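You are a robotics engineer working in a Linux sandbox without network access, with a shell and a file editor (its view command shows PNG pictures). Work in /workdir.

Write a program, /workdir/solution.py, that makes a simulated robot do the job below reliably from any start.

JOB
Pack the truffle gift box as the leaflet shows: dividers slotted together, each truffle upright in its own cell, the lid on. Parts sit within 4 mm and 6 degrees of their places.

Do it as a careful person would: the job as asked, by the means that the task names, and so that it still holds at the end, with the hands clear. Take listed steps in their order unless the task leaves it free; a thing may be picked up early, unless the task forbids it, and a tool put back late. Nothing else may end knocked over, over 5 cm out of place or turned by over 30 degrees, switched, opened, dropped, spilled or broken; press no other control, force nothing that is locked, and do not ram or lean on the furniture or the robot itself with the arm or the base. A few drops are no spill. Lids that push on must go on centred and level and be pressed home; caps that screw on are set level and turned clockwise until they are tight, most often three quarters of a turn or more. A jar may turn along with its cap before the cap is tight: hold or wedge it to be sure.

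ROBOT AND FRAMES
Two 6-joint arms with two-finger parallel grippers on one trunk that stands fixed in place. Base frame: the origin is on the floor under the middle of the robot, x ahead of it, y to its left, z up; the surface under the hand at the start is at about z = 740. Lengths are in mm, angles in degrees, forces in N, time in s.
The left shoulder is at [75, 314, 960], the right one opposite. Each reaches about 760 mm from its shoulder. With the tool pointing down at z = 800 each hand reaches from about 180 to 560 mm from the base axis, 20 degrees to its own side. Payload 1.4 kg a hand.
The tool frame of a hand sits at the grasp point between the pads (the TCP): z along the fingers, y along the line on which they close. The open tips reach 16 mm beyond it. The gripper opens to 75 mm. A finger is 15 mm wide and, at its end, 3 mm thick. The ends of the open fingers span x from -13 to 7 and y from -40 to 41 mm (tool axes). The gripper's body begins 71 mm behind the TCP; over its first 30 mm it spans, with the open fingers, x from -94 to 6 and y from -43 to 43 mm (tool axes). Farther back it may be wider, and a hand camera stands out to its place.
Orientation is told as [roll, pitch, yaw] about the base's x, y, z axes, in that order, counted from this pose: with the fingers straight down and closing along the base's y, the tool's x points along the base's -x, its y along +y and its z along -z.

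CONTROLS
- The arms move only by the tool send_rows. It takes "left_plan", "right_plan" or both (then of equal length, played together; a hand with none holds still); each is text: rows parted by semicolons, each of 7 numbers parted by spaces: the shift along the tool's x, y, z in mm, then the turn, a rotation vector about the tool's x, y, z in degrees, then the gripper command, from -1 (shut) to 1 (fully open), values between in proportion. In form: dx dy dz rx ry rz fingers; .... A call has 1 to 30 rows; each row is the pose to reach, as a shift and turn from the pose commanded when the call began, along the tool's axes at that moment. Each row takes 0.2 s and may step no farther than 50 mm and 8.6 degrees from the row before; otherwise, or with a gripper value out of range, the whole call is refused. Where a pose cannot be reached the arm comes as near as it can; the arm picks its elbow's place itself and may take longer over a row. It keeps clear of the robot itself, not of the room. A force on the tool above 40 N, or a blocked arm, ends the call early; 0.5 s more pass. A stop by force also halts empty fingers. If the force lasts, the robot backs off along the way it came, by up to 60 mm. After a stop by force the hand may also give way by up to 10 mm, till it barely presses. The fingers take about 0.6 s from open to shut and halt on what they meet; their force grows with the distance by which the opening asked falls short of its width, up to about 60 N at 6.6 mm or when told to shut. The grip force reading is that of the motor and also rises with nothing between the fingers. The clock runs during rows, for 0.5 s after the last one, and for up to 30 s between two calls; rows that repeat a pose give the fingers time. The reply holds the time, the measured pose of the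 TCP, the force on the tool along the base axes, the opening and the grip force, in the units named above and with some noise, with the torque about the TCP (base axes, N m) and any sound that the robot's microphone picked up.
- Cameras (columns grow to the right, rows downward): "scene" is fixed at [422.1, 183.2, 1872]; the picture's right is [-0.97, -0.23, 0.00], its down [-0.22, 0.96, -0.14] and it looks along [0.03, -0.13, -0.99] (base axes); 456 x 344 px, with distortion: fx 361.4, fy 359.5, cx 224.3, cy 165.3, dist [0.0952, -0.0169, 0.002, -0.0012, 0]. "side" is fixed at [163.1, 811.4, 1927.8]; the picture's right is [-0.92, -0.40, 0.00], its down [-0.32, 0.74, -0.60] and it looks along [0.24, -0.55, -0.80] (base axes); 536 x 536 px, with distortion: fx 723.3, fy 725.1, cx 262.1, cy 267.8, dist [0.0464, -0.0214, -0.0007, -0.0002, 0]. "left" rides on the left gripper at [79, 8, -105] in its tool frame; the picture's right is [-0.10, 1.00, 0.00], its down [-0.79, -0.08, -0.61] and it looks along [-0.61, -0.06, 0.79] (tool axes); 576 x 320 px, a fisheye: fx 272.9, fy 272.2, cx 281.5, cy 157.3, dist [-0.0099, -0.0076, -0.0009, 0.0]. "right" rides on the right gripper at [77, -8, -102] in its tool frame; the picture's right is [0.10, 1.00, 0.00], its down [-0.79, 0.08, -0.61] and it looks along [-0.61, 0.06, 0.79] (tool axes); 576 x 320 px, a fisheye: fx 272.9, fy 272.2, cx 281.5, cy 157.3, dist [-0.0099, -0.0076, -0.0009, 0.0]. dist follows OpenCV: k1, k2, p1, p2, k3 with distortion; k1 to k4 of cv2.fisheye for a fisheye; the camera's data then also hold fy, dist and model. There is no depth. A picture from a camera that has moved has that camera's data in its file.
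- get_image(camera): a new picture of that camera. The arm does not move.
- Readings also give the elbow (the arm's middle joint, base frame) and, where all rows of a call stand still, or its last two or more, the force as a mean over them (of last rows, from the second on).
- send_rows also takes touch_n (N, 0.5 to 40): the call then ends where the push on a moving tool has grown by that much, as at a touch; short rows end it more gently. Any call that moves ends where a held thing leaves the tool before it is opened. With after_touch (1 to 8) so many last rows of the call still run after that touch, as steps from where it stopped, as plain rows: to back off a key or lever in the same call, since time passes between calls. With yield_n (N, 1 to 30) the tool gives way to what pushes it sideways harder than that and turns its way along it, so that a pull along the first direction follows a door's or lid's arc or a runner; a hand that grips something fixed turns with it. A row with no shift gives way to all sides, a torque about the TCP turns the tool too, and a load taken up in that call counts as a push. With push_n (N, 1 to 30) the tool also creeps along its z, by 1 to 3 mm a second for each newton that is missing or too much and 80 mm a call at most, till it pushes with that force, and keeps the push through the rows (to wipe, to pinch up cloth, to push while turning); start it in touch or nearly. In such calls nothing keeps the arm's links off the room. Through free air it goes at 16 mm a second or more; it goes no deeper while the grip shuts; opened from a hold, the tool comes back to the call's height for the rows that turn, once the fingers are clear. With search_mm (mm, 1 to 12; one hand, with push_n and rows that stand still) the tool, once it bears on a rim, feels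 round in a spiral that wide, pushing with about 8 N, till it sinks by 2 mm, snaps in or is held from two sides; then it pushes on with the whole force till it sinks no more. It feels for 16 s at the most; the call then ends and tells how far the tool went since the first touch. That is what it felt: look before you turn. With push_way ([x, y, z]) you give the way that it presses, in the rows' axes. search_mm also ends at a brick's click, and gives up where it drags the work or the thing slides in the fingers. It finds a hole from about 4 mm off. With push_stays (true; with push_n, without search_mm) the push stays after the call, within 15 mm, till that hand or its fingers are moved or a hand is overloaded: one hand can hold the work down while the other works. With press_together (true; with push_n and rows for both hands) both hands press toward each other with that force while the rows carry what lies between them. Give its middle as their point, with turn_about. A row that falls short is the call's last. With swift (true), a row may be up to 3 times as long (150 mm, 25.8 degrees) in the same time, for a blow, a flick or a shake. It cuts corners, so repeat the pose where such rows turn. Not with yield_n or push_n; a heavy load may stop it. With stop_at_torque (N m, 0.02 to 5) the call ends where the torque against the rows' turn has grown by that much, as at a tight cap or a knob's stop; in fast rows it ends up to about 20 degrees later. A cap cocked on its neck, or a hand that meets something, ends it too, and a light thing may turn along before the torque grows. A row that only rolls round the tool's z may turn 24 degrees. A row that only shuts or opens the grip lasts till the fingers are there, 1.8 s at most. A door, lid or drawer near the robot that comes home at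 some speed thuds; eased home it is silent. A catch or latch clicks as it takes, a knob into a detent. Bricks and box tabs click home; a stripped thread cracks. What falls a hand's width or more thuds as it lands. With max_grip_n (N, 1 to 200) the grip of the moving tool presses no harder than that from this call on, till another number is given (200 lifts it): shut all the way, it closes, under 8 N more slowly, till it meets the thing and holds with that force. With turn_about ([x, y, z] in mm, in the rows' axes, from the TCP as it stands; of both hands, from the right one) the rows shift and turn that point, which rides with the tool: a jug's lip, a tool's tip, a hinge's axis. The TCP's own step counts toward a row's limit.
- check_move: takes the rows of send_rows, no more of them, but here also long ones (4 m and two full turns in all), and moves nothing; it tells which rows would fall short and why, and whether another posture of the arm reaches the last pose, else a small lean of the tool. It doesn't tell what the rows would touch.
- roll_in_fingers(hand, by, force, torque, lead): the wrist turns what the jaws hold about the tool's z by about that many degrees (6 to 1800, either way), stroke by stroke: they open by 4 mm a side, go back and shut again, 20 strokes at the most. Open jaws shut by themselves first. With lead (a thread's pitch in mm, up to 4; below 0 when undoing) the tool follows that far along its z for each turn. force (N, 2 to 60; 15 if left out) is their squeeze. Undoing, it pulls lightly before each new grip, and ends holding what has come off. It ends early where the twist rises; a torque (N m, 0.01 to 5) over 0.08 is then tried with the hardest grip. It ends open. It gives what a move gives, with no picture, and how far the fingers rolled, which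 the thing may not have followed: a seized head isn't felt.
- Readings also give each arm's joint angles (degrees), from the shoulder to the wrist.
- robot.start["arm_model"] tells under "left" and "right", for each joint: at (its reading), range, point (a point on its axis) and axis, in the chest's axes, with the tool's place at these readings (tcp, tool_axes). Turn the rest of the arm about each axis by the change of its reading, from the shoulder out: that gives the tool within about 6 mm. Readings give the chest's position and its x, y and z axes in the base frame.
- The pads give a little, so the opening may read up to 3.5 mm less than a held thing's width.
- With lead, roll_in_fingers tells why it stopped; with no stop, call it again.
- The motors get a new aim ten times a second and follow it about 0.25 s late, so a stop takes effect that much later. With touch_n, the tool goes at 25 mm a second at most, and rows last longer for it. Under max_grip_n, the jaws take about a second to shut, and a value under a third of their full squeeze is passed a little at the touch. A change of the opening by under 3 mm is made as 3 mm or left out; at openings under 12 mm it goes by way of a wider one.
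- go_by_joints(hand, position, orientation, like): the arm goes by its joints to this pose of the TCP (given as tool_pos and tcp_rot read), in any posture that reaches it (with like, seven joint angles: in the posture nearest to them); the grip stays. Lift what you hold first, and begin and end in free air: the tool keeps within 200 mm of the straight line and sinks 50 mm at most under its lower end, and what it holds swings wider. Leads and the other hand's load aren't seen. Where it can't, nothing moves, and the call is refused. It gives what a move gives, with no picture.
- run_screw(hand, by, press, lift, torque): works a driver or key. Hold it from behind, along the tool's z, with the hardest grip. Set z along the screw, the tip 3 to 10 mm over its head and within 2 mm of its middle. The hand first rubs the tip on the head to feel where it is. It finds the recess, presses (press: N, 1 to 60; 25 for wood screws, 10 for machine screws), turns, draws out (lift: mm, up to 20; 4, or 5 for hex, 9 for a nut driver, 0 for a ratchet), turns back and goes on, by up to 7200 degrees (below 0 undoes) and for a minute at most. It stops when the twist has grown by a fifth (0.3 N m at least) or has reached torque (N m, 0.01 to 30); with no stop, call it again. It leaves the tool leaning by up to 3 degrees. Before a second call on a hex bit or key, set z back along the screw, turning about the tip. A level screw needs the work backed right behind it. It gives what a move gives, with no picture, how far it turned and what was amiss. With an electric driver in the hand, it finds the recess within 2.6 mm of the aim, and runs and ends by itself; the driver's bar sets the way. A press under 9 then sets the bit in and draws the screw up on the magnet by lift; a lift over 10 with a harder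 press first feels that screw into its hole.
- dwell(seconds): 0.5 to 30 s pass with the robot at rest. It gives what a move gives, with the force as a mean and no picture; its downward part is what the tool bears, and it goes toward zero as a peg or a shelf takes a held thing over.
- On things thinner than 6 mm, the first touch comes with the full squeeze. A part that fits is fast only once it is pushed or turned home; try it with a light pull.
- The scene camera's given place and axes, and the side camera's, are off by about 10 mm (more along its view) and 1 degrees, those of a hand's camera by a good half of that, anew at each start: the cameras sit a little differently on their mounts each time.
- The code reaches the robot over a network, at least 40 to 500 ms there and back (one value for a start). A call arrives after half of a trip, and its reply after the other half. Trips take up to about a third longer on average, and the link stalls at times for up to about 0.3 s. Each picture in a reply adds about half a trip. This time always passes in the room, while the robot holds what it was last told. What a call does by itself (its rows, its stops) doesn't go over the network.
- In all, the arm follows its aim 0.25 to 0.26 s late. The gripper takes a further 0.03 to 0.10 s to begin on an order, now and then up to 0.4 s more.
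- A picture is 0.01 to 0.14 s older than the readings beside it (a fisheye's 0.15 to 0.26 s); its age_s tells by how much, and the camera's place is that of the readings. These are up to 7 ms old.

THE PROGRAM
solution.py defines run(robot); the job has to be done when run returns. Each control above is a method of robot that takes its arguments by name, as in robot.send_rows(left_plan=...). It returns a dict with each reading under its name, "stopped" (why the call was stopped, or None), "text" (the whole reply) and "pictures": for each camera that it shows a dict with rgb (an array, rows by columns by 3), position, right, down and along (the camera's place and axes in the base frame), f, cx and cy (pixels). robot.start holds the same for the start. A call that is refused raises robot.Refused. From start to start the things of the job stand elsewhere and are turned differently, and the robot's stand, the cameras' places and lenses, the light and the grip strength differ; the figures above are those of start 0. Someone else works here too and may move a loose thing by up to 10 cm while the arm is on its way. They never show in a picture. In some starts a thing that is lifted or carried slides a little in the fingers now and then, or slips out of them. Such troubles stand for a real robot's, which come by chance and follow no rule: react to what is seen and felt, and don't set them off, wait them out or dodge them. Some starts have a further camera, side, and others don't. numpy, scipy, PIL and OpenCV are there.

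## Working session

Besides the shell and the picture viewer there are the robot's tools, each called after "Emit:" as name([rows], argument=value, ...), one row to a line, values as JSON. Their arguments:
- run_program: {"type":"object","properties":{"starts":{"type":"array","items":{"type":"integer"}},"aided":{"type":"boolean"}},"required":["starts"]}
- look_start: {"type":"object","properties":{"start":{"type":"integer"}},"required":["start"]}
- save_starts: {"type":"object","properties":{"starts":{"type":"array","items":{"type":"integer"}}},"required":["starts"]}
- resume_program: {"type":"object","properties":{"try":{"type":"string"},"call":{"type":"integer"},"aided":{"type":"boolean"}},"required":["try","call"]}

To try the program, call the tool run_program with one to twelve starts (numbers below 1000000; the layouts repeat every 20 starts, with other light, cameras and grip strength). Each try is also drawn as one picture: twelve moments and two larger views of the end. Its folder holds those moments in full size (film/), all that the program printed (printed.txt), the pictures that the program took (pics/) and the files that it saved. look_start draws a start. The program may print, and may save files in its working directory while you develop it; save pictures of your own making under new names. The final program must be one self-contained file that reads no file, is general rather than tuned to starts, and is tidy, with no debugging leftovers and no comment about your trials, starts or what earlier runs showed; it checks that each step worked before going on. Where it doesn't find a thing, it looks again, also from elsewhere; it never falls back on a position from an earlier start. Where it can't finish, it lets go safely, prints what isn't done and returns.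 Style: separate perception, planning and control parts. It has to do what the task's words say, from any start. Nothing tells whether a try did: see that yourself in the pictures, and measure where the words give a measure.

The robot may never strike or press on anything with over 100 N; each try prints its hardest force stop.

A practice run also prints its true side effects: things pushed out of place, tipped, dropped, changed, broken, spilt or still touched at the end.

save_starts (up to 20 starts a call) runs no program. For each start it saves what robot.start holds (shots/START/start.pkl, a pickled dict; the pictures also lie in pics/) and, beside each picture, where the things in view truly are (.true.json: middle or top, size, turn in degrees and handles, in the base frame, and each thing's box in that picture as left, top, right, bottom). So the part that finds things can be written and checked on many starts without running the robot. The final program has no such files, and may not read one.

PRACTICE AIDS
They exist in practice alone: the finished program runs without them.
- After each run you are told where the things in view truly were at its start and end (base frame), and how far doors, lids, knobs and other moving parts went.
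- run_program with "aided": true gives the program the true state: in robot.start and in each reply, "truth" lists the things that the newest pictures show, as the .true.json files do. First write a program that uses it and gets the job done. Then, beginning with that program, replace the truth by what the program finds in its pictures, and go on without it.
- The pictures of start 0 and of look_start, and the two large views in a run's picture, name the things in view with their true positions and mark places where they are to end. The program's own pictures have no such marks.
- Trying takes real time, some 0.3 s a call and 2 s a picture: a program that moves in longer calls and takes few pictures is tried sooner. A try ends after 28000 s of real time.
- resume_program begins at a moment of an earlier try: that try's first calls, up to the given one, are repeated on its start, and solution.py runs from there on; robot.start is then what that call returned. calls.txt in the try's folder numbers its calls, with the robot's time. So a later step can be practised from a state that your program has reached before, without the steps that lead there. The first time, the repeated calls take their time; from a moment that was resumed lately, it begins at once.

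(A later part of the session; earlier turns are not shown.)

```bash
cd /workdir && cat src/45_eye.py src/50_survey.py
```

```text
class Thing:
    """A loose part; place is its pose on the site where it stands, held that in the tool frame."""

    def __init__(self, kind, shape, place):
        self.kind, self.shape, self.place = kind, shape, place
        self.held = self.source = None


class Site:
    """A tray, the box or the lid, with the things that stand on or in it."""

    def __init__(self, name, shape):
        self.name, self.shape, self.things = name, shape, []
        self.pose = self.last_seen = self.home = None
        self.surveys = 0

    def take_hint(self, found):
        """Takes a rough new pose, unless it only confirms the old one or lies farther off than anything gets pushed."""
        if self.pose is None:
            self.pose = found
        elif self.shape is not LID and self.last_seen is not None and apart(self.last_seen, found) > 160:
            return
        elif apart(self.pose, found) > 25 or abs(wrap(heading(self.pose) - heading(found), 180)) > 6:
            self.pose = facing(found, heading(self.pose))

    def distance(self, thing):
        """How far ahead of the robot the thing stands."""
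        return (self.pose @ thing.place)[0, 3]

    def parts(self, without=None):
        return [(thing.shape, thing.place) for thing in self.things if thing is not without]

    @property
    def truffles(self):
        return [thing for thing in self.things if isinstance(thing.shape, Truffle)]

    def hides(self, points, eye, without=None):
        return np.any([shape.hides(apply(inverse(T), points), apply(inverse(T), eye))
                       for shape, T in [(self.shape, np.eye(4))] + self.parts(without)], 0)

    def sights(self, view, eye, placer, others):
        """The edges by which the site is found. Loose cards only hide others: their places are less sure."""
        parts, sights = [(self.shape, np.eye(4))] + self.parts(), []
        for channel in {view.suited_to(shape): None for shape, _ in parts if not isinstance(shape, Divider)}:
            own = [part for part in parts if view.suited_to(part[0]) is channel]
            rest = [part for part in parts if view.suited_to(part[0]) is not channel]
            sights.append((channel, visible_edges(own, eye, rest + list(others)), placer))
        return sights

    def align(self, view):
        """Corrects the view's pose by all that is listed on the site."""
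        back = inverse(view.pose)
        sights = self.sights(view, view.pose[:3, 3], lambda x: back @ twist(x), [])
        fit = Fit(sights, (3, 3, 2.5, 0.5, 0.5, 1), slack=1.75).search(draws=1000)
        note("align", fit.support, fit.x)
        view.pose = inverse(back @ twist(fit.x))

    def fit(self, thing, views, spread=(2, 2, 1)):
        """Fits the thing's place to the views; returns how much of its outline they confirm.

        The spread is (along, across, turn). A card may also lean; its top is what counts.
        """
        others = self.parts(thing) + [(self.shape, np.eye(4))]
        top, free = shift(z=CARD_HEIGHT - 4), np.eye(6)[[0, 1, 5, 3]]
        spread = np.array([*spread, 2.0]) * ((1, 1, 0.001, 0.001) if isinstance(thing.shape, Truffle) else 1)

        def placed(x):
            return thing.place @ top @ twist(x @ free) @ inverse(top)

        def prepared(x):
            T = placed(x)
            sights = [(view.suited_to(thing.shape),
                       visible_edges([(thing.shape, T)], view.pose[:3, 3], others).moved(inverse(T)),
                       lambda x, back=inverse(view.pose): back @ placed(x)) for view in views]
            return Fit(sights, spread, x, slack=1.3)

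        fit = prepared(np.zeros(4))
        fit = fit.search(draws=600, finalists=3) if max(spread) > 2 else fit.refine((4, 3))
        fit = prepared(fit.x).refine((3, 2))
        note("fit", thing.kind, fit.support, fit.x, fit=fit if len(views) == 1 else None)
        if fit.support > 0.4:
            thing.place = thing.place @ planar(fit.x)
        return fit.support


# How far a look may correct (the site's shift, its turn, the hand's height, its lean).
NEAR, FAR, UNKNOWN = (4, 1.5, 2.5, 0.7), (35, 10, 4, 1), (18, 4, 5, 3.5)


class Eye:
    """The camera on one hand. What it sees of a site also corrects that hand's height and lean."""

    def __init__(self, robot, arm):
        self.robot, self.arm = robot, arm
        first = View(robot.start["pictures"][arm.hand])
        self.mount = self.told_mount = inverse(arm.read_pose) @ first.pose
        self.grey = first.grey

    def picture(self):
        view = View(self.robot.get_image(camera=self.arm.hand)["pictures"][self.arm.hand])
        self.arm.read_pose = view.pose @ inverse(self.told_mount)
        return view

    def fit_mount(self, shots):
        """Finds how the camera sits from pictures of the fingers, (view, opening) each."""
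        back = inverse(self.mount)
        fit = Fit([(view, finger_edges(opening), lambda x: twist(x) @ back) for view, opening in shots],
                  (4, 4, 8, 0.6, 0.6, 0.6)).search()
        note("mount", self.arm.hand, fit.support, fit.x)
        if fit.support > 0.7:
            self.mount = inverse(twist(fit.x) @ back)
        return fit.support > 0.7

    def view(self):
        """A picture with the gripper left out, posed in the tool frame."""
        view = self.picture()
        for hull in hand_hulls(self.arm.opening):
            view.hide(apply(inverse(self.mount), hull), 3)
        view.pose = self.mount
        return view

    def look(self, site, spreads=(NEAR, FAR), covers=(), keep=True, least=0.42):
        """Takes a picture and finds the site in it; returns the view, posed in the site's frame, or None.

        covers lists what else hides a part of the site, as (shape, pose in the site's frame).
        A hand that presses on something is bent: then don't keep the corrections.
        """
        view = self.view()
        hand, back, start, load = self.arm.pose, inverse(self.mount), site.pose, self.arm.load

        def change(x):
            return x[..., 3:] @ np.eye(6)[[2, 3, 4]]

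        def placer(x):
            return back @ inverse(displaced(hand, change(x))) @ start @ planar(x)

        def prepared(x, spread):
            camera = inverse(placer(x))
            others = list(covers) + ([(load.shape, camera @ back @ load.held)] if load else [])
            return Fit(site.sights(view, camera[:3, 3], placer, others), np.array(spread)[[0, 0, 1, 2, 3, 3]],
                       x, slack=1.75 if site.shape is TRAY else 1.0)

        best = None
        for spread in spreads:
            x = prepared(np.zeros(6), spread).search(draws=int(np.clip(250 * spread[0], 800, 9000))).x
            fit = prepared(x, spread).refine((3, 2))
            if best is None or fit.support > best.support + 0.03:
                best = fit
            if best.support > 0.7 and np.all(np.abs(best.x) < 2.2 * best.spread):
                break
        note("locate", self.arm.hand, site.name, best.support, best.x, fit=best)
        if best.support < least and site.shape is not AIR:
            return None
        view.pose, view.grey = inverse(placer(best.x)), self.grey
        if keep:
            site.pose = site.last_seen = start @ planar(best.x)
            self.arm.correct(change(best.x))
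        return view

    def hand_in(self, view):
        """The tool's pose in the frame that the view is posed in."""
        return view.pose @ inverse(self.mount)

    def in_hand(self, view, shape, guess, *spreads):
        """The pose of the held thing in the tool frame, or None if it isn't there."""
        start = inverse(self.mount) @ guess
        edges = visible_edges([(shape, np.eye(4))], inverse(start)[:3, 3])
        best = None
        for spread in spreads:
            fit = Fit([(view, edges, lambda x: start @ twist(x))], spread).search(draws=500 * spread[0], finalists=12)
            if best is None or fit.support > best.support + 0.05:
                best = fit
            if best.support > 0.75:
                break
        note("in_hand", best.support, best.x, fit=best)
        return guess @ twist(best.x) if best.support > 0.45 else None

    def card_in_hand(self, view, shape, guess):
        """The same for a card, which shows edge on: where its gold ends tells how it lies lengthwise."""
        offsets, width = np.arange(-16, 20, 0.25), 12
        line = apply(inverse(self.mount) @ guess, np.outer(offsets - shape.half, (1, 0, 0)))
        at = view.pixels(line)
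        gold = np.convolve(view.golden.colours(at)[:, 0] - DULL, np.ones(width) / width, "same")
        rise = (np.roll(gold, -width // 2) - np.roll(gold, width // 2)) * view.shows(at)
        end = width + rise[width:-width].argmax()
        note("card", offsets[end], rise[end], np.median(gold[end:]))
        level = np.median(gold[end:])
        if level < 15:
            return None
        return guess @ shift(offsets[end]) if rise[end] > 0.55 * level else guess

    def learn(self, site, sightings):
        """Fits the arm's errors to sightings of the site: (pose read, the site's pose in the tool frame) each."""
        arm, start = self.arm, site.pose

        def misfit(x):
            arm.set_errors(x[:3], x[3:6])
            hands = [arm.true_pose(read) for read, _ in sightings]
            seen = [start @ planar(x[6:]) @ inverse(relative) for _, relative in sightings]
            drift = np.mean([hand[:3, 3] - read[:3, 3] for hand, (read, _) in zip(hands, sightings)], 0)
            return np.concatenate([difference(a, b) / (1, 1, 1.5, 0.3, 0.3, 0.3) for a, b in zip(hands, seen)]
                                  + [x[:3] / 4, drift / (1, 1, 10)])

        x = least_squares(misfit, np.zeros(9), x_scale=(1, 1, 1, 3, 3, 3, 3, 3, 1), ftol=1e-4).x
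        worst = np.abs(misfit(x)).max()
        note("learn", arm.hand, x, float(worst))
        site.pose = start @ planar(x[6:])
        return worst < 4


FLAVOURS = ("carob", "coconut", "raspberry")
GRID_STEP = 2.5

# Colours against the trays' grey, as the logarithms of red over green, blue over green, and green.
MATERIALS = {"carob": (0.33, -0.18, -0.75), "coconut": (0.05, -0.04, 0.05), "raspberry": (0.62, 0.17, -0.55),
             "cup": (0.18, -0.13, -1.45), "pale wood": (0.2, -0.26, -0.35), "wood": (0.28, -0.45, -0.45),
             "gold": (0.28, -1.0, -0.55)}
CUP = list(MATERIALS).index("cup")


def directions(count):
    """Unit vectors, spread evenly all round."""
    z = 1 - (2 * np.arange(count) + 1) / count
    angles = np.arange(count) * np.pi * (3 - np.sqrt(5))
    return np.stack([np.sqrt(1 - z * z) * np.cos(angles), np.sqrt(1 - z * z) * np.sin(angles), z], 1)


ALL_ROUND = directions(400)


def level_grid(half_length, half_width, z):
    steps = [np.arange(-half, half, GRID_STEP) for half in (half_length, half_width)]
    return np.stack(np.meshgrid(*steps, [z]), -1)[:, :, 0]


def within(points, size, margin=0.0):
    return np.all(np.abs(points[..., :2]) < size[:2] + margin, -1)


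def tray_grid(margin):
    """Points on a tray and on the table round it, in the tray's frame."""
    grid = level_grid(*TRAY_SIZE[:2] + margin, 0.0)
    grid[within(grid, TRAY_SIZE), 2] = TRAY_SIZE[2]
    return grid


def clear_of(points, site, other, size, margin):
    """Of these points in the site's frame, those that lie outside the other site."""
    return points[~within(apply(inverse(other.pose) @ site.pose, points), size, margin)]


def tray_colour(views):
    """The tray's own colour: the commonest tint on it, which neither shadows, glare nor the things on it shift."""
    colours = np.vstack([colours[shown] for colours, shown in (view.sample(tray_grid(-5)[::6, ::6]) for view in views)])
    colours = colours[colours.max(1) < 245] + 1
    if len(colours) < 20:
        return views[0].grey
    tints = np.log(colours / colours[:, 1:2])
    alike = np.array([np.linalg.norm(tints - tint, axis=1) < 0.06 for tint in tints])
    plain = alike[alike.sum(1).argmax()]
    return np.exp(np.median(tints[plain], 0)) * np.median(colours[plain, 1])


def materials(view, points):
    """For each point, 1 for the material that its colour is nearest to; all 0 where it doesn't show."""
    colours, shown = view.sample(points)
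    red, green, blue = np.moveaxis(np.log(colours / view.grey + 0.03), -1, 0)
    away = np.stack([red - green, blue - green, green], -1)[..., None, :] - list(MATERIALS.values())
    return np.eye(len(MATERIALS))[np.linalg.norm(away * (1, 1, 0.12), axis=-1).argmin(-1)] * shown[..., None]


def flavour(site, views, truffle):
    """A truffle's kind by its colour; None if mostly something else shows there. Cups often look like carob."""
    points, votes = apply(truffle.place, Truffle.CENTRE) + TRUFFLE_RADIUS * ALL_ROUND, 0.0
    for view in views:
        eye = view.pose[:3, 3]
        facing = (unit(eye - points) * ALL_ROUND).sum(1)
        votes += (facing * (facing > 0.35) * ~site.hides(points, eye, truffle)) @ materials(view, points)
    best = (votes[:len(FLAVOURS)] * (0.4, 1, 1)).argmax()
    note("flavour", FLAVOURS[best], float(votes[:CUP + 1].sum() / max(votes.sum(), 1)), votes)
    return FLAVOURS[best] if votes[:CUP + 1].sum() > 0.5 * votes.sum() and votes[best] > 8 else None


def add_truffle(site, views, place, spread, least, least_toppled):
    """Adds a truffle to the site's list if one shows near this place, with at least that share of its outline.

    It is taken to stand, unless a toppled one fits clearly better.
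    """
    truffle = Thing("truffle", TRUFFLE, place)
    support = site.fit(truffle, views, (spread, spread, 1))
    truffle.kind = flavour(site, views, truffle)
    if not truffle.kind:
        return False
    guesses = [Thing(truffle.kind, shape, truffle.place) for shape in TOPPLED if support < 0.92]
    supports = [site.fit(guess, views) for guess in guesses]
    note("stance", float(support), float(max(supports, default=0)))
    if max(supports, default=0) > support + 0.05:
        truffle, support, least = guesses[np.argmax(supports)], max(supports), least_toppled
    if support > least:
        site.things.append(truffle)
    return support > least


def truffle_scores(site, views, feet):
    """How much the views look as if a truffle were on each of these points, 0 to 1: by its ball, or by that and its cup."""
    total, count = 0.0, 0.0
    for view in views:
        eye, T = view.pose[:3, 3], inverse(view.pose)
        ball = [part[:, 3:-2] for part in Truffle.rims(feet + Truffle.CENTRE, eye, 18)]
        points, tangents = map(np.hstack, zip(ball, Truffle.cups(feet, eye, 5)))
        at, normals = view.outline(apply(T, points), rotate(T, tangents))
        crowns = feet + Truffle.CENTRE + (0, 0, 8)
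        telling = view.telling(at) * ~site.hides(crowns, eye)[:, None]
        sweet = ~materials(view, crowns)[:, CUP + 1:].any(1, keepdims=True)
        total += view.edge_response(at, normals, False, 2) * (telling > 0) * sweet
        count += telling
    least = min(1.6, 0.7 * len(views))
    return np.max([total[:, :n].mean(1) / np.maximum(count[:, :n].mean(1), least) for n in (ball[0].shape[1], None)], 0)


def find_truffles(site, views, feet, least):
    """Adds to the site's list the truffles that stand or lie on any of these points."""
    scores = np.concatenate([truffle_scores(site, views, part) for part in np.array_split(feet, 14)])
    for _ in range(30):
        best = scores.argmax()
        if scores[best] < 0.3:
            break
        note("peak", float(scores[best]), feet[best])
        found = add_truffle(site, views, pose(feet[best]), 2, least, 0.8)
        scores[np.linalg.norm(feet - feet[best], axis=1) < TRUFFLE_RADIUS * (1.7 if found else 0.7)] = 0


def survey_tray(tray, views, box, lid):
    """Lists the dividers and the truffles on the tray and next to it.

    The tray's rim alone may leave a view some pixels off, so the things first found serve to align the views anew.
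    """
    grey = tray_colour(views)
    for _ in range(2):
        for view in views:
            view.grey = grey
            if tray.truffles:
                tray.align(view)
        tray.things = []
        find_dividers(tray, views)
        feet = clear_of(clear_of(tray_grid(40).reshape(-1, 3), tray, box, BOX_SIZE, 5), tray, lid, LID_SIZE, 5)
        for card in tray.things:
            feet = feet[~within(apply(inverse(card.place), feet), np.array([card.shape.half + 5, TRUFFLE_RADIUS - 2]))]
        find_truffles(tray, views, feet, 0.6)
        if not tray.truffles:
            break


def survey_box(box, views, trays):
    """Lists anew the truffles in the box's cells, on top of them, and on the table round the box."""
    box.things = [thing for thing in box.things if thing not in box.truffles or any(in_cell(thing, cell) for cell in CELLS)]
    feet = level_grid(*BOX_SIZE[:2] + (170, 110), 0.0).reshape(-1, 3)
    for site, size, margin in [(box, BOX_SIZE, 10)] + [(tray, TRAY_SIZE, 0) for tray in trays]:
        feet = clear_of(feet, box, site, size, margin)
    find_truffles(box, views, np.vstack([feet, level_grid(*BOX_SIZE[:2] - 15, RIB_TOP).reshape(-1, 3)]), 0.72)
    for cell in CELLS:
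        check_cell(box, views, cell)


def in_cell(thing, cell):
    return thing.kind in FLAVOURS and np.linalg.norm(thing.place[:3, 3] - cell[:3, 3]) < 12


def check_cell(box, views, cell):
    """Lists anew what is in the cell. A truffle that was stood there is taken to be upright still."""
    known = next((thing for thing in box.things if in_cell(thing, cell)), None)
    if known and known.shape is TRUFFLE and box.fit(known, views, (3, 3, 1)) > 0.3 and flavour(box, views, known):
        return
    box.things = [thing for thing in box.things if thing is not known]
    add_truffle(box, views, cell, 3, 0.3, 0.35)


def find_seated(box, views, kind, place):
    """Adds a divider to the box's list if it shows at its place there."""
    thing = Thing(kind, SEATED[kind], place)
    shows = box.fit(thing, views, (0.5, 1, 0.5)) > 0.5
    if shows:
        box.things.append(Thing(kind, thing.shape, place))
    return shows


def gold_on_grey(view, points):
    """How much these points look like gold card on a tray, 0 to 1."""
    return np.clip((yellowness(view.sample(points)[0]) - yellowness(view.grey) - 0.06) / 0.12, 0, 1)


def gold_anywhere(view, points):
    return np.clip((view.golden.colours(view.pixels(apply(inverse(view.pose), points)))[..., 0] - DULL) / 70, 0, 1)


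def gold_map(views, grid, heights, gold_at):
    """How gold it looks at these heights over each point of the grid."""
    columns = grid[:, :, None] + np.outer(heights, UP)
    shown = [view.sample(columns)[1] for view in views]
    gold = sum((gold_at(view, columns) * seen).mean(-1) for view, seen in zip(views, shown))
    return (gold / np.maximum(sum(seen.mean(-1) for seen in shown), 0.8)).astype(np.float32)


def gold_bars(gold, grid, least):
    """The straight gold lines in such a map, the clearest first, as (score, pose of the middle, length)."""
    yaws = np.arange(0, 180, 3.0)
    half = int(SHORT_DIVIDER.half / GRID_STEP)
    bar = np.zeros((2 * half + 1,) * 2, np.float32)
    bar[half] = 1 / len(bar)
    bars = [cv2.warpAffine(bar, cv2.getRotationMatrix2D((half, half), -yaw, 1), bar.shape) for yaw in yaws]
    for _ in range(8):
        scores = np.array([cv2.filter2D(gold, -1, bar, borderType=cv2.BORDER_CONSTANT) for bar in bars])
        k, row, column = np.unravel_index(scores.argmax(), scores.shape)
        if scores[k, row, column] < least:
            break
        place = flat_pose(*grid[row, column], yaws[k])
        along, across = np.moveaxis(apply(inverse(place), grid)[..., :2], -1, 0)
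        strip = (np.abs(across) < 4) & (np.abs(along) < 125) & (gold > 0.6 * scores[k, row, column])
        first, last = np.percentile(along[strip], (2, 98))
        gold[(np.abs(across) < 25) & (np.abs(along) < 125)] = 0
        note("bar", float(scores[k, row, column]), place[:3, 3], yaws[k], float(last - first))
        yield scores[k, row, column], place @ shift((first + last) / 2), last - first


def find_dividers(tray, views):
    """Adds to the tray's list the dividers that stand upright on it."""
    grid = tray_grid(0)
    for score, place, length in gold_bars(gold_map(views, grid, (3, 7, 11, 15, 19), gold_on_grey), grid, 0.33):
        kind = "long divider" if length > 127 else "short divider"
        thing = Thing(kind, UPRIGHT[kind], place)
        if length > 90 and score + tray.fit(thing, views, (5, 1.5, 1)) > 1:
            tray.things.append(thing)


def parts_of(sites, frame=np.eye(4)):
    """These sites and all on them, as (shape, pose in the frame)."""
    return [(shape, inverse(frame) @ site.pose @ T)
            for site in sites for shape, T in [(site.shape, np.eye(4))] + site.parts()]


def without_cards(views, site, sites):
    """The views, which are posed on the site, with the dividers that these sites list left out."""
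    cards = [(shape, T) for shape, T in parts_of(sites, site.pose) if isinstance(shape, (Divider, Seated))]
    for view, (shape, T) in product(views, cards):
        low, high = np.add(shape.blocks[0], [[-3], [3]])
        view.hide(apply(inverse(view.pose) @ T, np.array(list(product(*np.linspace(low, high, 4).T)))), 2)
    return views


def spot_card(site, views):
    """Roughly where the middle of a dropped card is, on or near the site; None if none shows."""
    half, heights = (TRAY_SIZE[:2] + (40, 170), (5, 12, 19)) if site.shape is TRAY else (BOX_SIZE[:2] + 90, (8, 20, 35, 50))
    grids = [level_grid(*half, z) for z in heights]
    bars = [next(gold_bars(gold_map(views, grid, (-2, 2), gold_anywhere), grid, 0.4), (0, None)) for grid in grids]
    return max(bars, key=lambda bar: bar[0])[1]


def fit_dropped(views, shape, middle, others):
    """Fits a card that may stand, lean or lie about there; returns how much of it the views confirm, and its pose."""
    def prepared(T, spread):
        foot = shift(z=-CARD_HEIGHT / 2)
        return Fit([(view.golden, visible_edges([(shape, T @ foot)], view.pose[:3, 3], others).moved(inverse(T)),
                     lambda x, back=inverse(view.pose): back @ T @ twist(x)) for view in views], spread, slack=1.75)

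    results = []
    for lean in range(-90, 90, 30):
        T = middle @ turn(x=lean)
        T = T @ twist(prepared(T, (15, 6, 6, 12, 4, 4)).search(draws=3000, finalists=4).x)
        for _ in range(2):
            fit = prepared(T, (4, 2, 2, 6, 1.5, 1.5)).refine((4, 3, 2))
            T = T @ twist(fit.x)
        note("dropped", lean, float(fit.quality), float(fit.support), T[:3, 3], heading(T), float(lean_of(T)), fit=fit)
        results.append((fit.support, T @ turn(x=180 * (T[2, 2] < 0)) @ shift(z=-CARD_HEIGHT / 2)))
    return max(results, key=lambda result: result[0])


def notch_contrast(views, shape, T):
    """How clearly a card's slots show where this pose has them."""
    points, total = shape.notches[:, None] + np.outer((-7, 7, *range(-3, 4)), (1, 0, 0)), 0.0
    for view in views:
        colours, shown = view.sample(apply(T, points))
        against_flanks = np.linalg.norm(colours[:, 2:, None] - colours[:, None, :2], axis=-1).min(-1)
        total += against_flanks.max(1) @ shown.all(1)
    note("notches", float(total))
    return total


def find_dropped(views, kind, middle, others):
    """The card that is about there, or None. Of one that lies, its slots tell which edge is its top."""
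    support, T = fit_dropped(views, Dropped(UPRIGHT[kind]), middle, others)
    if abs(lean_of(T)) > STEEPEST:
        T = max((T, T @ shift(z=CARD_HEIGHT) @ turn(x=180)), key=lambda T: notch_contrast(views, UPRIGHT[kind], T))
    return Thing(kind, UPRIGHT[kind], T) if support > 0.6 else None
```

```bash
cd /workdir && cat src/55_plan.py src/60_arm.py
```

```text
# ======================================================================
# Planning
# ======================================================================

WORK_PLACE = (400.0, 10.0)
TOLERANCE = 2.6                               # a truffle that is seen farther off is centred anew
JOLTED = 3.8                                  # the same under the lid, which has to come off for it
CLEAR = BOX_SIZE[2] + 36                      # a carried card's foot above the table
HOVER = RIB_TOP + 2.5                         # the same, just before it meets a slot
IN_CELL = 2 * TRUFFLE_RADIUS + 1.5            # an opening that frees a truffle and still fits a cell
AROUND = 46.0                                 # an opening that goes round a free-standing truffle
ASTRIDE = CARD_HEIGHT + 12                    # an opening that goes round a lying card
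PITCHES = (20, 0, 38, -22)                    # the last two have the camera or the gripper's body just over the box
RELEASE = (1.2, 0.0, 5.5)                     # where a truffle is let go: high, so that the open fingers don't wedge
LID_LEAD = (-0.6, 0.8, 0.0)                   # the lid is aimed inward, since friction takes a sinking hand outward
IN_PLANE = np.array([1, 0, 1, 0, 1, 0])       # how a card can move between the pads
WINDOW = (RIB_TOP + BOX_SIZE[2]) / 2          # between the dividers' tops and the box's rim

# Places from which to look at the box: ahead, aside, height, yaw.
INTO_CELLS = [(-20, 45, 100, -30), (-20, -45, 100, 30)]
ROUND_BOX = [(-110, -60, 150, 35), (-170, 40, 130, -15), (40, 0, 130, 0)] + INTO_CELLS
# The same for a dropped card.
ROUND_CARD = [(0, 40, 98, -35), (-40, 0, 98, 0), (0, -40, 98, 35)]
# The same for a tray. Each survey shifts them otherwise, so that the fingers hide other parts of it.
ROUND_TRAY = np.array([(-90, 50, 130, -45), (-125, 0, 130, 0), (-90, -50, 130, 45)])
SURVEY_SHIFTS = [(0, 0, 0, 0), (40, 25, 0, 0), (40, -25, 0, 0), (0, 35, 25, -10), (0, -35, 25, 10), (65, 0, 15, 0)]

# The leaflet: the parts in their order, as (kind, place in the box's frame).
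PATTERN = {"carob": [(1.5, 1), (-1.5, 1), (1.5, -1), (-1.5, -1)],
           "coconut": [(1.5, 0), (-1.5, 0), (0.5, 1), (-0.5, -1)],
           "raspberry": [(0.5, 0), (-0.5, 0), (-0.5, 1), (0.5, -1)]}
DIVIDERS = ([("long divider", flat_pose(0, v * CELL, BOX_WALL, 0)) for v in (0.5, -0.5)]
            + [("short divider", flat_pose(u * CELL, 0, BOX_WALL, 90)) for u in (0, 1, -1)])
TRUFFLES = [(kind, flat_pose(u * CELL, v * CELL, BOX_WALL, 90 if v else 0)) for kind in PATTERN for u, v in PATTERN[kind]]


def parking_pose(side):
    return tool_pose((280, 310 * side, TABLE_Z + 130))


def at_work_place(box, within, turned):
    return np.hypot(*(box.pose[:2, 3] - WORK_PLACE)) < within and abs(wrap(heading(box.pose) - 90, 180)) < turned


def bearing(arm, T):
    x, y = T[:2, 3] - arm.chain.root[:2]
    return np.degrees(np.arctan2(y, x))


def facing(T, direction):
    """The pose of a thing that is alike end for end, with its x axis as near to the direction as can be."""
    return T @ turn(z=180) if abs(wrap(heading(T) - direction)) > 90 else T


def facing_on(site, place, direction):
    return inverse(site.pose) @ facing(site.pose @ place, direction)


def tips_at(point, yaw=0.0, pitch=0.0, roll=0.0):
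    """The tool pose that has its fingertips at the point."""
    return tool_pose(point, yaw, pitch, roll) @ shift(z=-FINGERTIP)


def least_lean(arm, make, most=45):
    """Of the poses make(angle), that with the least angle which the arm reaches."""
    return next((make(angle) for angle in range(0, most, 2) if arm.reaches(make(angle))), make(most))


def viewpoint(arm, T, ahead, aside, height, yaw=0.0, pitch=10.0):
    """A tool pose near this place, told as the arm faces it."""
    frame = flat_pose(*T[:2, 3], TABLE_Z, bearing(arm, T))
    return least_lean(arm, lambda more: frame @ tool_pose((ahead, aside, height), yaw, pitch + more))


def watching_pose(arm, box):
    """Beside the box, clear of the other hand."""
    x, y = box.pose[:2, 3]
    return tool_pose((x - 10, y + 185 * arm.side, TABLE_Z + 125), -25 * arm.side, 16)


def lidding_pose(box):
    """Over the box, turned as the hand that brings the lid."""
    return facing(box.pose, 90) @ turn(z=-90) @ tool_pose((-30, 0, 105), pitch=15)


def wall_grip(arm, end, depth):
    """The tool pose that pinches the box's wall at this end, in that end's frame."""
    wall = (BOX_SIZE[0] - BOX_WALL / 2, 0, BOX_SIZE[2] - depth)
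    return inverse(end) @ least_lean(arm, lambda pitch: end @ tips_at(wall, -90 * arm.side, 18 + pitch))


def card_grip(card, along=0.0, depth=9.0, pitch=0.0, roll=0.0):
    """The tool pose whose fingers straddle a standing card's top."""
    return card @ shift(along, 0, CARD_HEIGHT - depth / 2) @ tips_at((0, 0, 0), 0, pitch, roll) @ shift(z=depth / 2)


def card_pinch(shape, roll=0.0):
    """How a card is held, in its own frame: a long one with an end in view, a short one so that the fingers fit a cell."""
    along, pitch = (-24, 0) if shape is LONG_DIVIDER else (-4, 12)
    return card_grip(np.eye(4), along, pitch=pitch, roll=roll)


def card_rest(shape, place):
    """Where a card can be stood askew in the box, to make it level in the fingers."""
    if shape is LONG_DIVIDER:
        return place @ turn(z=24)
    way = 1 if place[:2, 3] @ place[:2, 1] < 1 else -1
    return flat_pose(0, 0, BOX_WALL + CARD_HEIGHT, heading(place) + 45 * way)


def centred(held, point):
    """A thing's pose in the tool frame once the fingers have shut on this point of it."""
    return shift(y=-apply(held, point)[1]) @ held


def at_height(T, z):
    return shift(z=z - T[2, 3]) @ T


def truffle_grip(cell):
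    """How a truffle is held for this cell, in its own frame: the hand leans clear of the walls."""
    u, v = cell[:2, 3]
    corner = abs(u) > CELL and abs(v) > CELL / 2
    return tips_at(Truffle.CENTRE, pitch=20, roll=9 * np.sign(cell[:2, 3] @ cell[:2, 1]) * corner) @ shift(z=2.5)


def clearance(points, parts):
    """How far the points stay above the table and off these parts, (shape, pose) each."""
    gaps = [points[..., 2].min(-1) - TABLE_Z]
    for shape, T in parts:
        local = apply(inverse(T), points)
        gaps += [np.maximum(low - local, local - high).max(-1).min(-1) for low, high in shape.blocks]
    return np.min(gaps, 0)


def obstacles(sites, goal):
    """The sites and all on them but the truffle at the goal, which two of them may list."""
    return [(shape, T) for shape, T in parts_of(sites)
            if not isinstance(shape, Truffle) or np.linalg.norm((T - goal)[:3, 3]) > TRUFFLE_RADIUS]


def facing_arm(arm, T):
    return flat_pose(*T[:3, 3], bearing(arm, T))


def is_ready(arm, tray, truffle, box):
    """Whether a truffle stands upright on the tray, with room for the fingers."""
    T = facing_arm(arm, tray.pose @ truffle.place)
    room = clearance(apply(T @ stray_grip(0, 20), hand_points(AROUND)), obstacles([tray, box], T))
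    note("room", float(room))
    return truffle.shape is TRUFFLE and truffle.place[2, 3] > 1 and room > 1


def stray_grip(yaw, pitch, roll=0.0):
    return tips_at(Truffle.CENTRE, yaw, pitch, roll) @ shift(z=4)


def righting_grips(arm, T, axis, parts):
    """How to take a truffle that lies at T with its top along the axis, and how to hold it when it is set down.

    The hand stands it up by changing its own pitch; what tilt is left, the cup's flat foot takes out.
    """
    def tilt_left(grip, pitch):
        return np.degrees(np.arccos(np.clip(rotate(stray_grip(0, pitch) @ inverse(grip), axis)[2], -1, 1)))

    options, points = [], hand_points(AROUND - 4)
    for yaw, pitch, roll in product(range(0, 360, 15), PITCHES, (0, -12, 12)):
        grip, away = stray_grip(yaw, pitch, roll), abs(wrap(heading(T) + yaw - bearing(arm, T)))
        if away < 110 and arm.reaches(T @ grip) and arm.reaches(shift(z=60) @ T @ grip):
            left, last = min((max(tilt_left(grip, last), 15) + abs(last - 20) / 20, last) for last in PITCHES)
            room = min(clearance(apply(T @ grip, points), parts), 6)
            cost = left + away / 20 + abs(pitch - 20) / 20 + abs(roll) / 6 - 3 * room - 30 * min(room, 0)
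            options.append((cost, yaw, pitch, roll, last))
    if not options:
        raise Trouble("can't reach a stray truffle")
    _, *angles, last = min(options)
    note("righting", min(options))
    return stray_grip(*angles), stray_grip(0, last)


def meeting_place(giver, box, lean=20.0, short=0.0):
    """Where a card is passed to the other hand: beyond the box, across the giver's arm, and leaning away from it."""
    spot = shift(y=-125 * giver.side) @ box.pose
    frame = flat_pose(*spot[:2, 3], TABLE_Z + 85, bearing(giver, spot)) @ shift(-short)
    return frame @ turn(z=90 * giver.side) @ turn(x=lean * giver.side)


def edge_pinch(arm, site, card, box, parts):
    """How a lying card is taken by its edges, in its own frame, so that there is room for both hands."""
    T, meeting, options = site.pose @ card.place, meeting_place(arm, box), []
    other_hand = KDTree(apply(card_pinch(card.shape, -lean_of(meeting) / 2), hand_points(18)))
    roll = wrap(90 - lean_of(T), 180) / 2
    tips = (0, 0, -3.5 - CARD_HEIGHT / 2 * abs(np.radians(roll)))
    for along, yaw, pitch in product(np.linspace(-1, 1, 15) * (card.shape.half - 9), (0, 180), (0, 15)):
        grip = shift(along, 0, CARD_HEIGHT / 2) @ turn(x=roll - 90 * arm.side) @ tips_at(tips, yaw, pitch)
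        points = apply(grip, hand_points(ASTRIDE))
        room = min(clearance(apply(shift(z=5) @ T, points), parts), other_hand.query(points)[0].min() - 6, 5)
        if room > 0 and all(arm.reaches(place @ grip, 6) for place in (T, shift(z=60) @ T, meeting)):
            options.append((room - abs(along) / 30 - pitch / 5, grip))
    if not options:
        raise Trouble("can't get at the lost " + card.kind)
    note("edges", [(round(float(o[0]), 1), int(o[1][0, 3])) for o in options])
    return max(options, key=lambda option: option[0])[1]


def free_spot(arm, tray, grip, parts):
    """A place on the tray where the hand can set a truffle down with this grip."""
    spots = [facing_arm(arm, tray.pose @ pose(point)) for point in tray_grid(-30)[::8, ::8].reshape(-1, 3)]
    points = np.vstack([apply(grip, hand_points(AROUND)), Truffle.CENTRE + 25 * ALL_ROUND[:200:5]])
    spots = [T for T in spots if arm.reaches(T @ grip) and arm.reaches(shift(z=70) @ T @ grip)]
    if not spots:
        raise Trouble("can't reach the " + tray.name)
    others = [(shape, T) for shape, T in parts if shape is not TRAY]
    roomiest = max(spots, key=lambda T: min(clearance(apply(T, points), others), 14) - apart(T, tray.pose) / 100)
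    return inverse(tray.pose) @ roomiest


def centring_pinch(arm, box, truffle, cell):
    """The tool pose, in the box's frame, and the opening at which the closing fingers push a truffle to its cell's middle.

    They close along the larger part of its offset, and stay as high on its top as that offset needs.
    """
    off = truffle.place[:2, 3] - cell[:2, 3]
    frame = facing_on(box, flat_pose(*cell[:3, 3], 90 if abs(off[0]) > abs(off[1]) else 0), -45 * arm.side)
    along, across = off @ frame[:2, :2]
    outward = cell[:2, 3] @ frame[:2, 1]
    roll = 5 * np.sign(outward) * (abs(outward) > 0.75 * CELL)
    half = np.clip(IN_CELL / 2 - 1 - abs(across), 9, 11.3)
    middle, height = Truffle.CENTRE + (along / 2, 0, 0), np.sqrt(TRUFFLE_RADIUS ** 2 - half ** 2)
    tool = least_lean(arm, lambda pitch: box.pose @ frame @ tips_at(middle, 0, pitch, roll) @ shift(z=-height))
    return inverse(box.pose) @ tool, 2 * half - 1.5


def lid_seat(box):
    return facing_on(box, shift(z=BOX_SIZE[2] - LID_SKIRT), 90)


def knob_grip(arm, places):
    """How the lid is held so that the arm reaches these places with it, in its own frame."""
    lid, knob = max(places, key=lambda T: apart(T, pose(arm.chain.root))), (0, 0, (KNOB_FOOT + KNOB_TOP) / 2)
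    return inverse(lid) @ least_lean(arm, lambda pitch: lid @ tips_at(knob, -90, pitch) @ shift(z=9))


# ======================================================================
# Control
# ======================================================================

class Trouble(Exception):
    """A step that could not be done."""


class Arm:
    """One arm. Callers give true poses; the readings differ from them by errors that the eye finds."""

    OPEN = 74.8

    def __init__(self, robot, hand):
        self.robot, self.hand = robot, hand
        self.side = 1 if hand == "left" else -1
        self.chain = Kinematics(self.side)
        self.set_errors(np.zeros(3), np.zeros(3))
        self._take(robot.start)
        self.aim = self.read_pose
        self.asked_opening = self.OPEN
        self.eye = Eye(robot, self)
        self.load = self.site = None

    def _take(self, reply):
        turned = Rotation.from_euler("xyz", reply[self.hand + "_tcp_rot"], degrees=True).as_matrix()
        self.read_pose = pose(reply[self.hand + "_tool_pos"], turned @ FINGERS_DOWN)
        self.opening = reply[self.hand + "_gripper_width"]
        self.force = np.array(reply[self.hand + "_ft_force"])
        self.reply = reply

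    def _call(self, control, **arguments):
        try:
            self._take(control(**arguments))
        except self.robot.Refused as refusal:
            raise Trouble("the %s arm refused: %s" % (self.hand, refusal))

    def set_errors(self, wrist, drift):
        self.offsets = np.concatenate([np.zeros(3), wrist])
        self.drift, self.lean = np.array(drift, float), np.eye(3)
        self.corrections = {}

    def attend(self, site):
        """The errors differ with the posture, so each site keeps its own corrections."""
        self.corrections[self.site] = self.drift, self.lean
        self.site = site
        self.drift, self.lean = self.corrections.get(site, (self.drift, self.lean))

    def correct(self, change):
        self.drift = self.drift + change[:3]
        self.lean = rot(change[3:]) @ self.lean

    def true_pose(self, read):
        T = self.chain.forward(self.chain.solve(read)[0] + self.offsets)
        return pose(T[:3, 3] + self.drift, self.lean @ T[:3, :3])

    def joints_for(self, T):
        q, spare = self.chain.solve(pose(T[:3, 3] - self.drift, self.lean.T @ T[:3, :3]))
        return q - self.offsets, spare

    def reaches(self, T, spare=12.0):
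        """Whether the pose leaves the elbow bent, both as it is read and as it truly is."""
        q, left = self.joints_for(T)
        return min(left, self.chain.solve(T)[1]) >= spare and bool(np.all((q > self.chain.LOW) & (q < self.chain.HIGH)))

    @property
    def pose(self):
        return self.true_pose(self.read_pose)

    @property
    def goal(self):
        """Where the tool would be if nothing touched it."""
        return self.true_pose(self.aim)

    def swing_to(self, goal):
        """A long move through free air, by the joints."""
        read = self.chain.forward(self.joints_for(goal)[0])
        angles = Rotation.from_matrix(read[:3, :3] @ FINGERS_DOWN).as_euler("xyz", degrees=True)
        self._call(self.robot.go_by_joints, hand=self.hand, position=read[:3, 3].tolist(), orientation=angles.tolist())
        self.aim = read if np.linalg.norm(difference(read, self.read_pose)) < 10 else self.read_pose

    def _path(self, goals, step):
        """Poses as read, row by row: the tool goes straight while the wrist turns evenly.

        A nearly straight elbow has to bend fast for a small step, which makes the arm sway; there the rows are shorter.
        """
        here, path, shares = self.goal, [], np.linspace(0, 1, 13)
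        for goal in goals:
            start, end = self.joints_for(here)[0], self.joints_for(goal)[0]
            change = difference(goal, here)

            def joints_at(share):
                R = self.true_pose(self.chain.forward(start + share * (end - start)))[:3, :3]
                return self.joints_for(pose(here[:3, 3] + share * change[:3], R))[0]

            turning = max(np.linalg.norm(change[3:]), abs(end[5] + end[0] - start[5] - start[0]))
            plain = max(np.linalg.norm(change[:3]) / step, turning / min(6.0, step / 2.5), 0.5)
            bending = np.abs(np.diff([joints_at(share)[2] for share in shares])) / 10
            rows = np.cumsum([0, *np.maximum(plain * shares[1], bending)])
            ends = np.linspace(0, rows[-1], int(np.ceil(rows[-1])) + 1)[1:]
            path += [self.chain.forward(joints_at(share)) for share in np.interp(ends, rows, shares)]
            here = goal
        return path

    def move(self, *goals, step=35.0, opening=None, rest=2, touching=False, **options):
        """Goes through the goals; touching tells that the hand may end short of them.

        A move that ends in free air also corrects the estimate of where the motors aim.
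        """
        path = self._path(goals, step) or [self.aim]
        path += [path[-1]] * rest
        if opening is not None:
            self.asked_opening = opening
        while path:
            part, path = path[:28], path[28:]
            fingers = np.clip(2 * self.asked_opening / self.OPEN - 1, -1, 1)
            rows = [" ".join("%.3f" % v for v in (*untwist(inverse(self.aim) @ T), fingers)) for T in part]
            self._call(self.robot.send_rows, **{self.hand + "_plan": "; ".join(rows)}, **options)
            self.aim = part[-1]
            miss = difference(self.read_pose, self.aim)
            note("move", self.hand, self.pose[:3, 3], miss, self.force, self.opening, self.reply["stopped"])
            if self.reply["stopped"]:
                self.aim = self.read_pose
                if "left the tool" in self.reply["stopped"]:
                    self.load = None
                raise Trouble("the %s arm was stopped: %s" % (self.hand, self.reply["stopped"]))
        if goals and not touching:
            if miss[2] > 3 and self.force[2] > 9:
                raise Trouble("the %s hand came down on something" % self.hand)
            short = np.linalg.norm(miss[:3])
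            self.aim = displaced(self.aim, miss * (0.5 if short < 6 else 1.0))
            if short > 25:
                raise Trouble("the %s arm doesn't get there" % self.hand)

    def settle(self, goal, within=0.7, tries=4):
        """Goes to the goal and works off what the joints' friction leaves."""
        for _ in range(tries):
            self.move(goal, step=15.0, rest=1)
            miss = difference(self.pose, goal)
            if np.linalg.norm(miss[:3]) < within and np.linalg.norm(miss[3:]) < 0.6 * within:
                break

    def rise(self, by, **options):
        self.move(shift(z=by) @ self.goal, **options)

    def steered_to(self, goal):
        """Where to aim so that the tool gets to the goal, if it trails its aim as it does now."""
        return goal @ inverse(self.pose) @ self.goal

    def sink(self, most):
        """Goes on down in short steps till something bears the tool."""
        free = np.clip(self.force[2], 0.5, 2.5)
        for _ in range(int(most / 3)):
            self.rise(-3, touching=True)
            if self.force[2] > free + 3:
                break

    def fingers(self, opening, rest=3, **options):
        self.move(opening=opening, rest=rest, **options)

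    def grip(self, site, thing, force):
        """Shuts the fingers on a thing of the site."""
        self.fingers(0, rest=7, max_grip_n=force)
        site.things = [other for other in site.things if other is not thing]
        self.load, thing.source = thing, site

    def let_go(self, opening):
        self.fingers(opening)
        self.load = None

    def park(self):
        """Goes up and back to the arm's own side, unless it is there."""
        here, goal = self.goal, parking_pose(self.side)
        if np.linalg.norm(difference(self.pose, goal)) > 20:
            self.move(at_height(here, max(here[2, 3], TABLE_Z + 110)), goal)

    def see(self, site, *spreads, **options):
        """Finds the site. A look that fails or corrects the hand by much is repeated: the arm may have swayed."""
        for _ in range(2):
            before = self.pose
            view = self.eye.look(site, spreads or (NEAR, FAR), **options)
            change = difference(self.pose, before)
            if view and abs(change[2]) < 4.5 and np.linalg.norm(change[3:]) < 1.3:
                break
        if not view:
            raise Trouble("lost sight of the " + site.name)
        return view

    def carrying_to(self, place):
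        """The tool pose that has the load at this place."""
        return place @ inverse(self.load.held)
```

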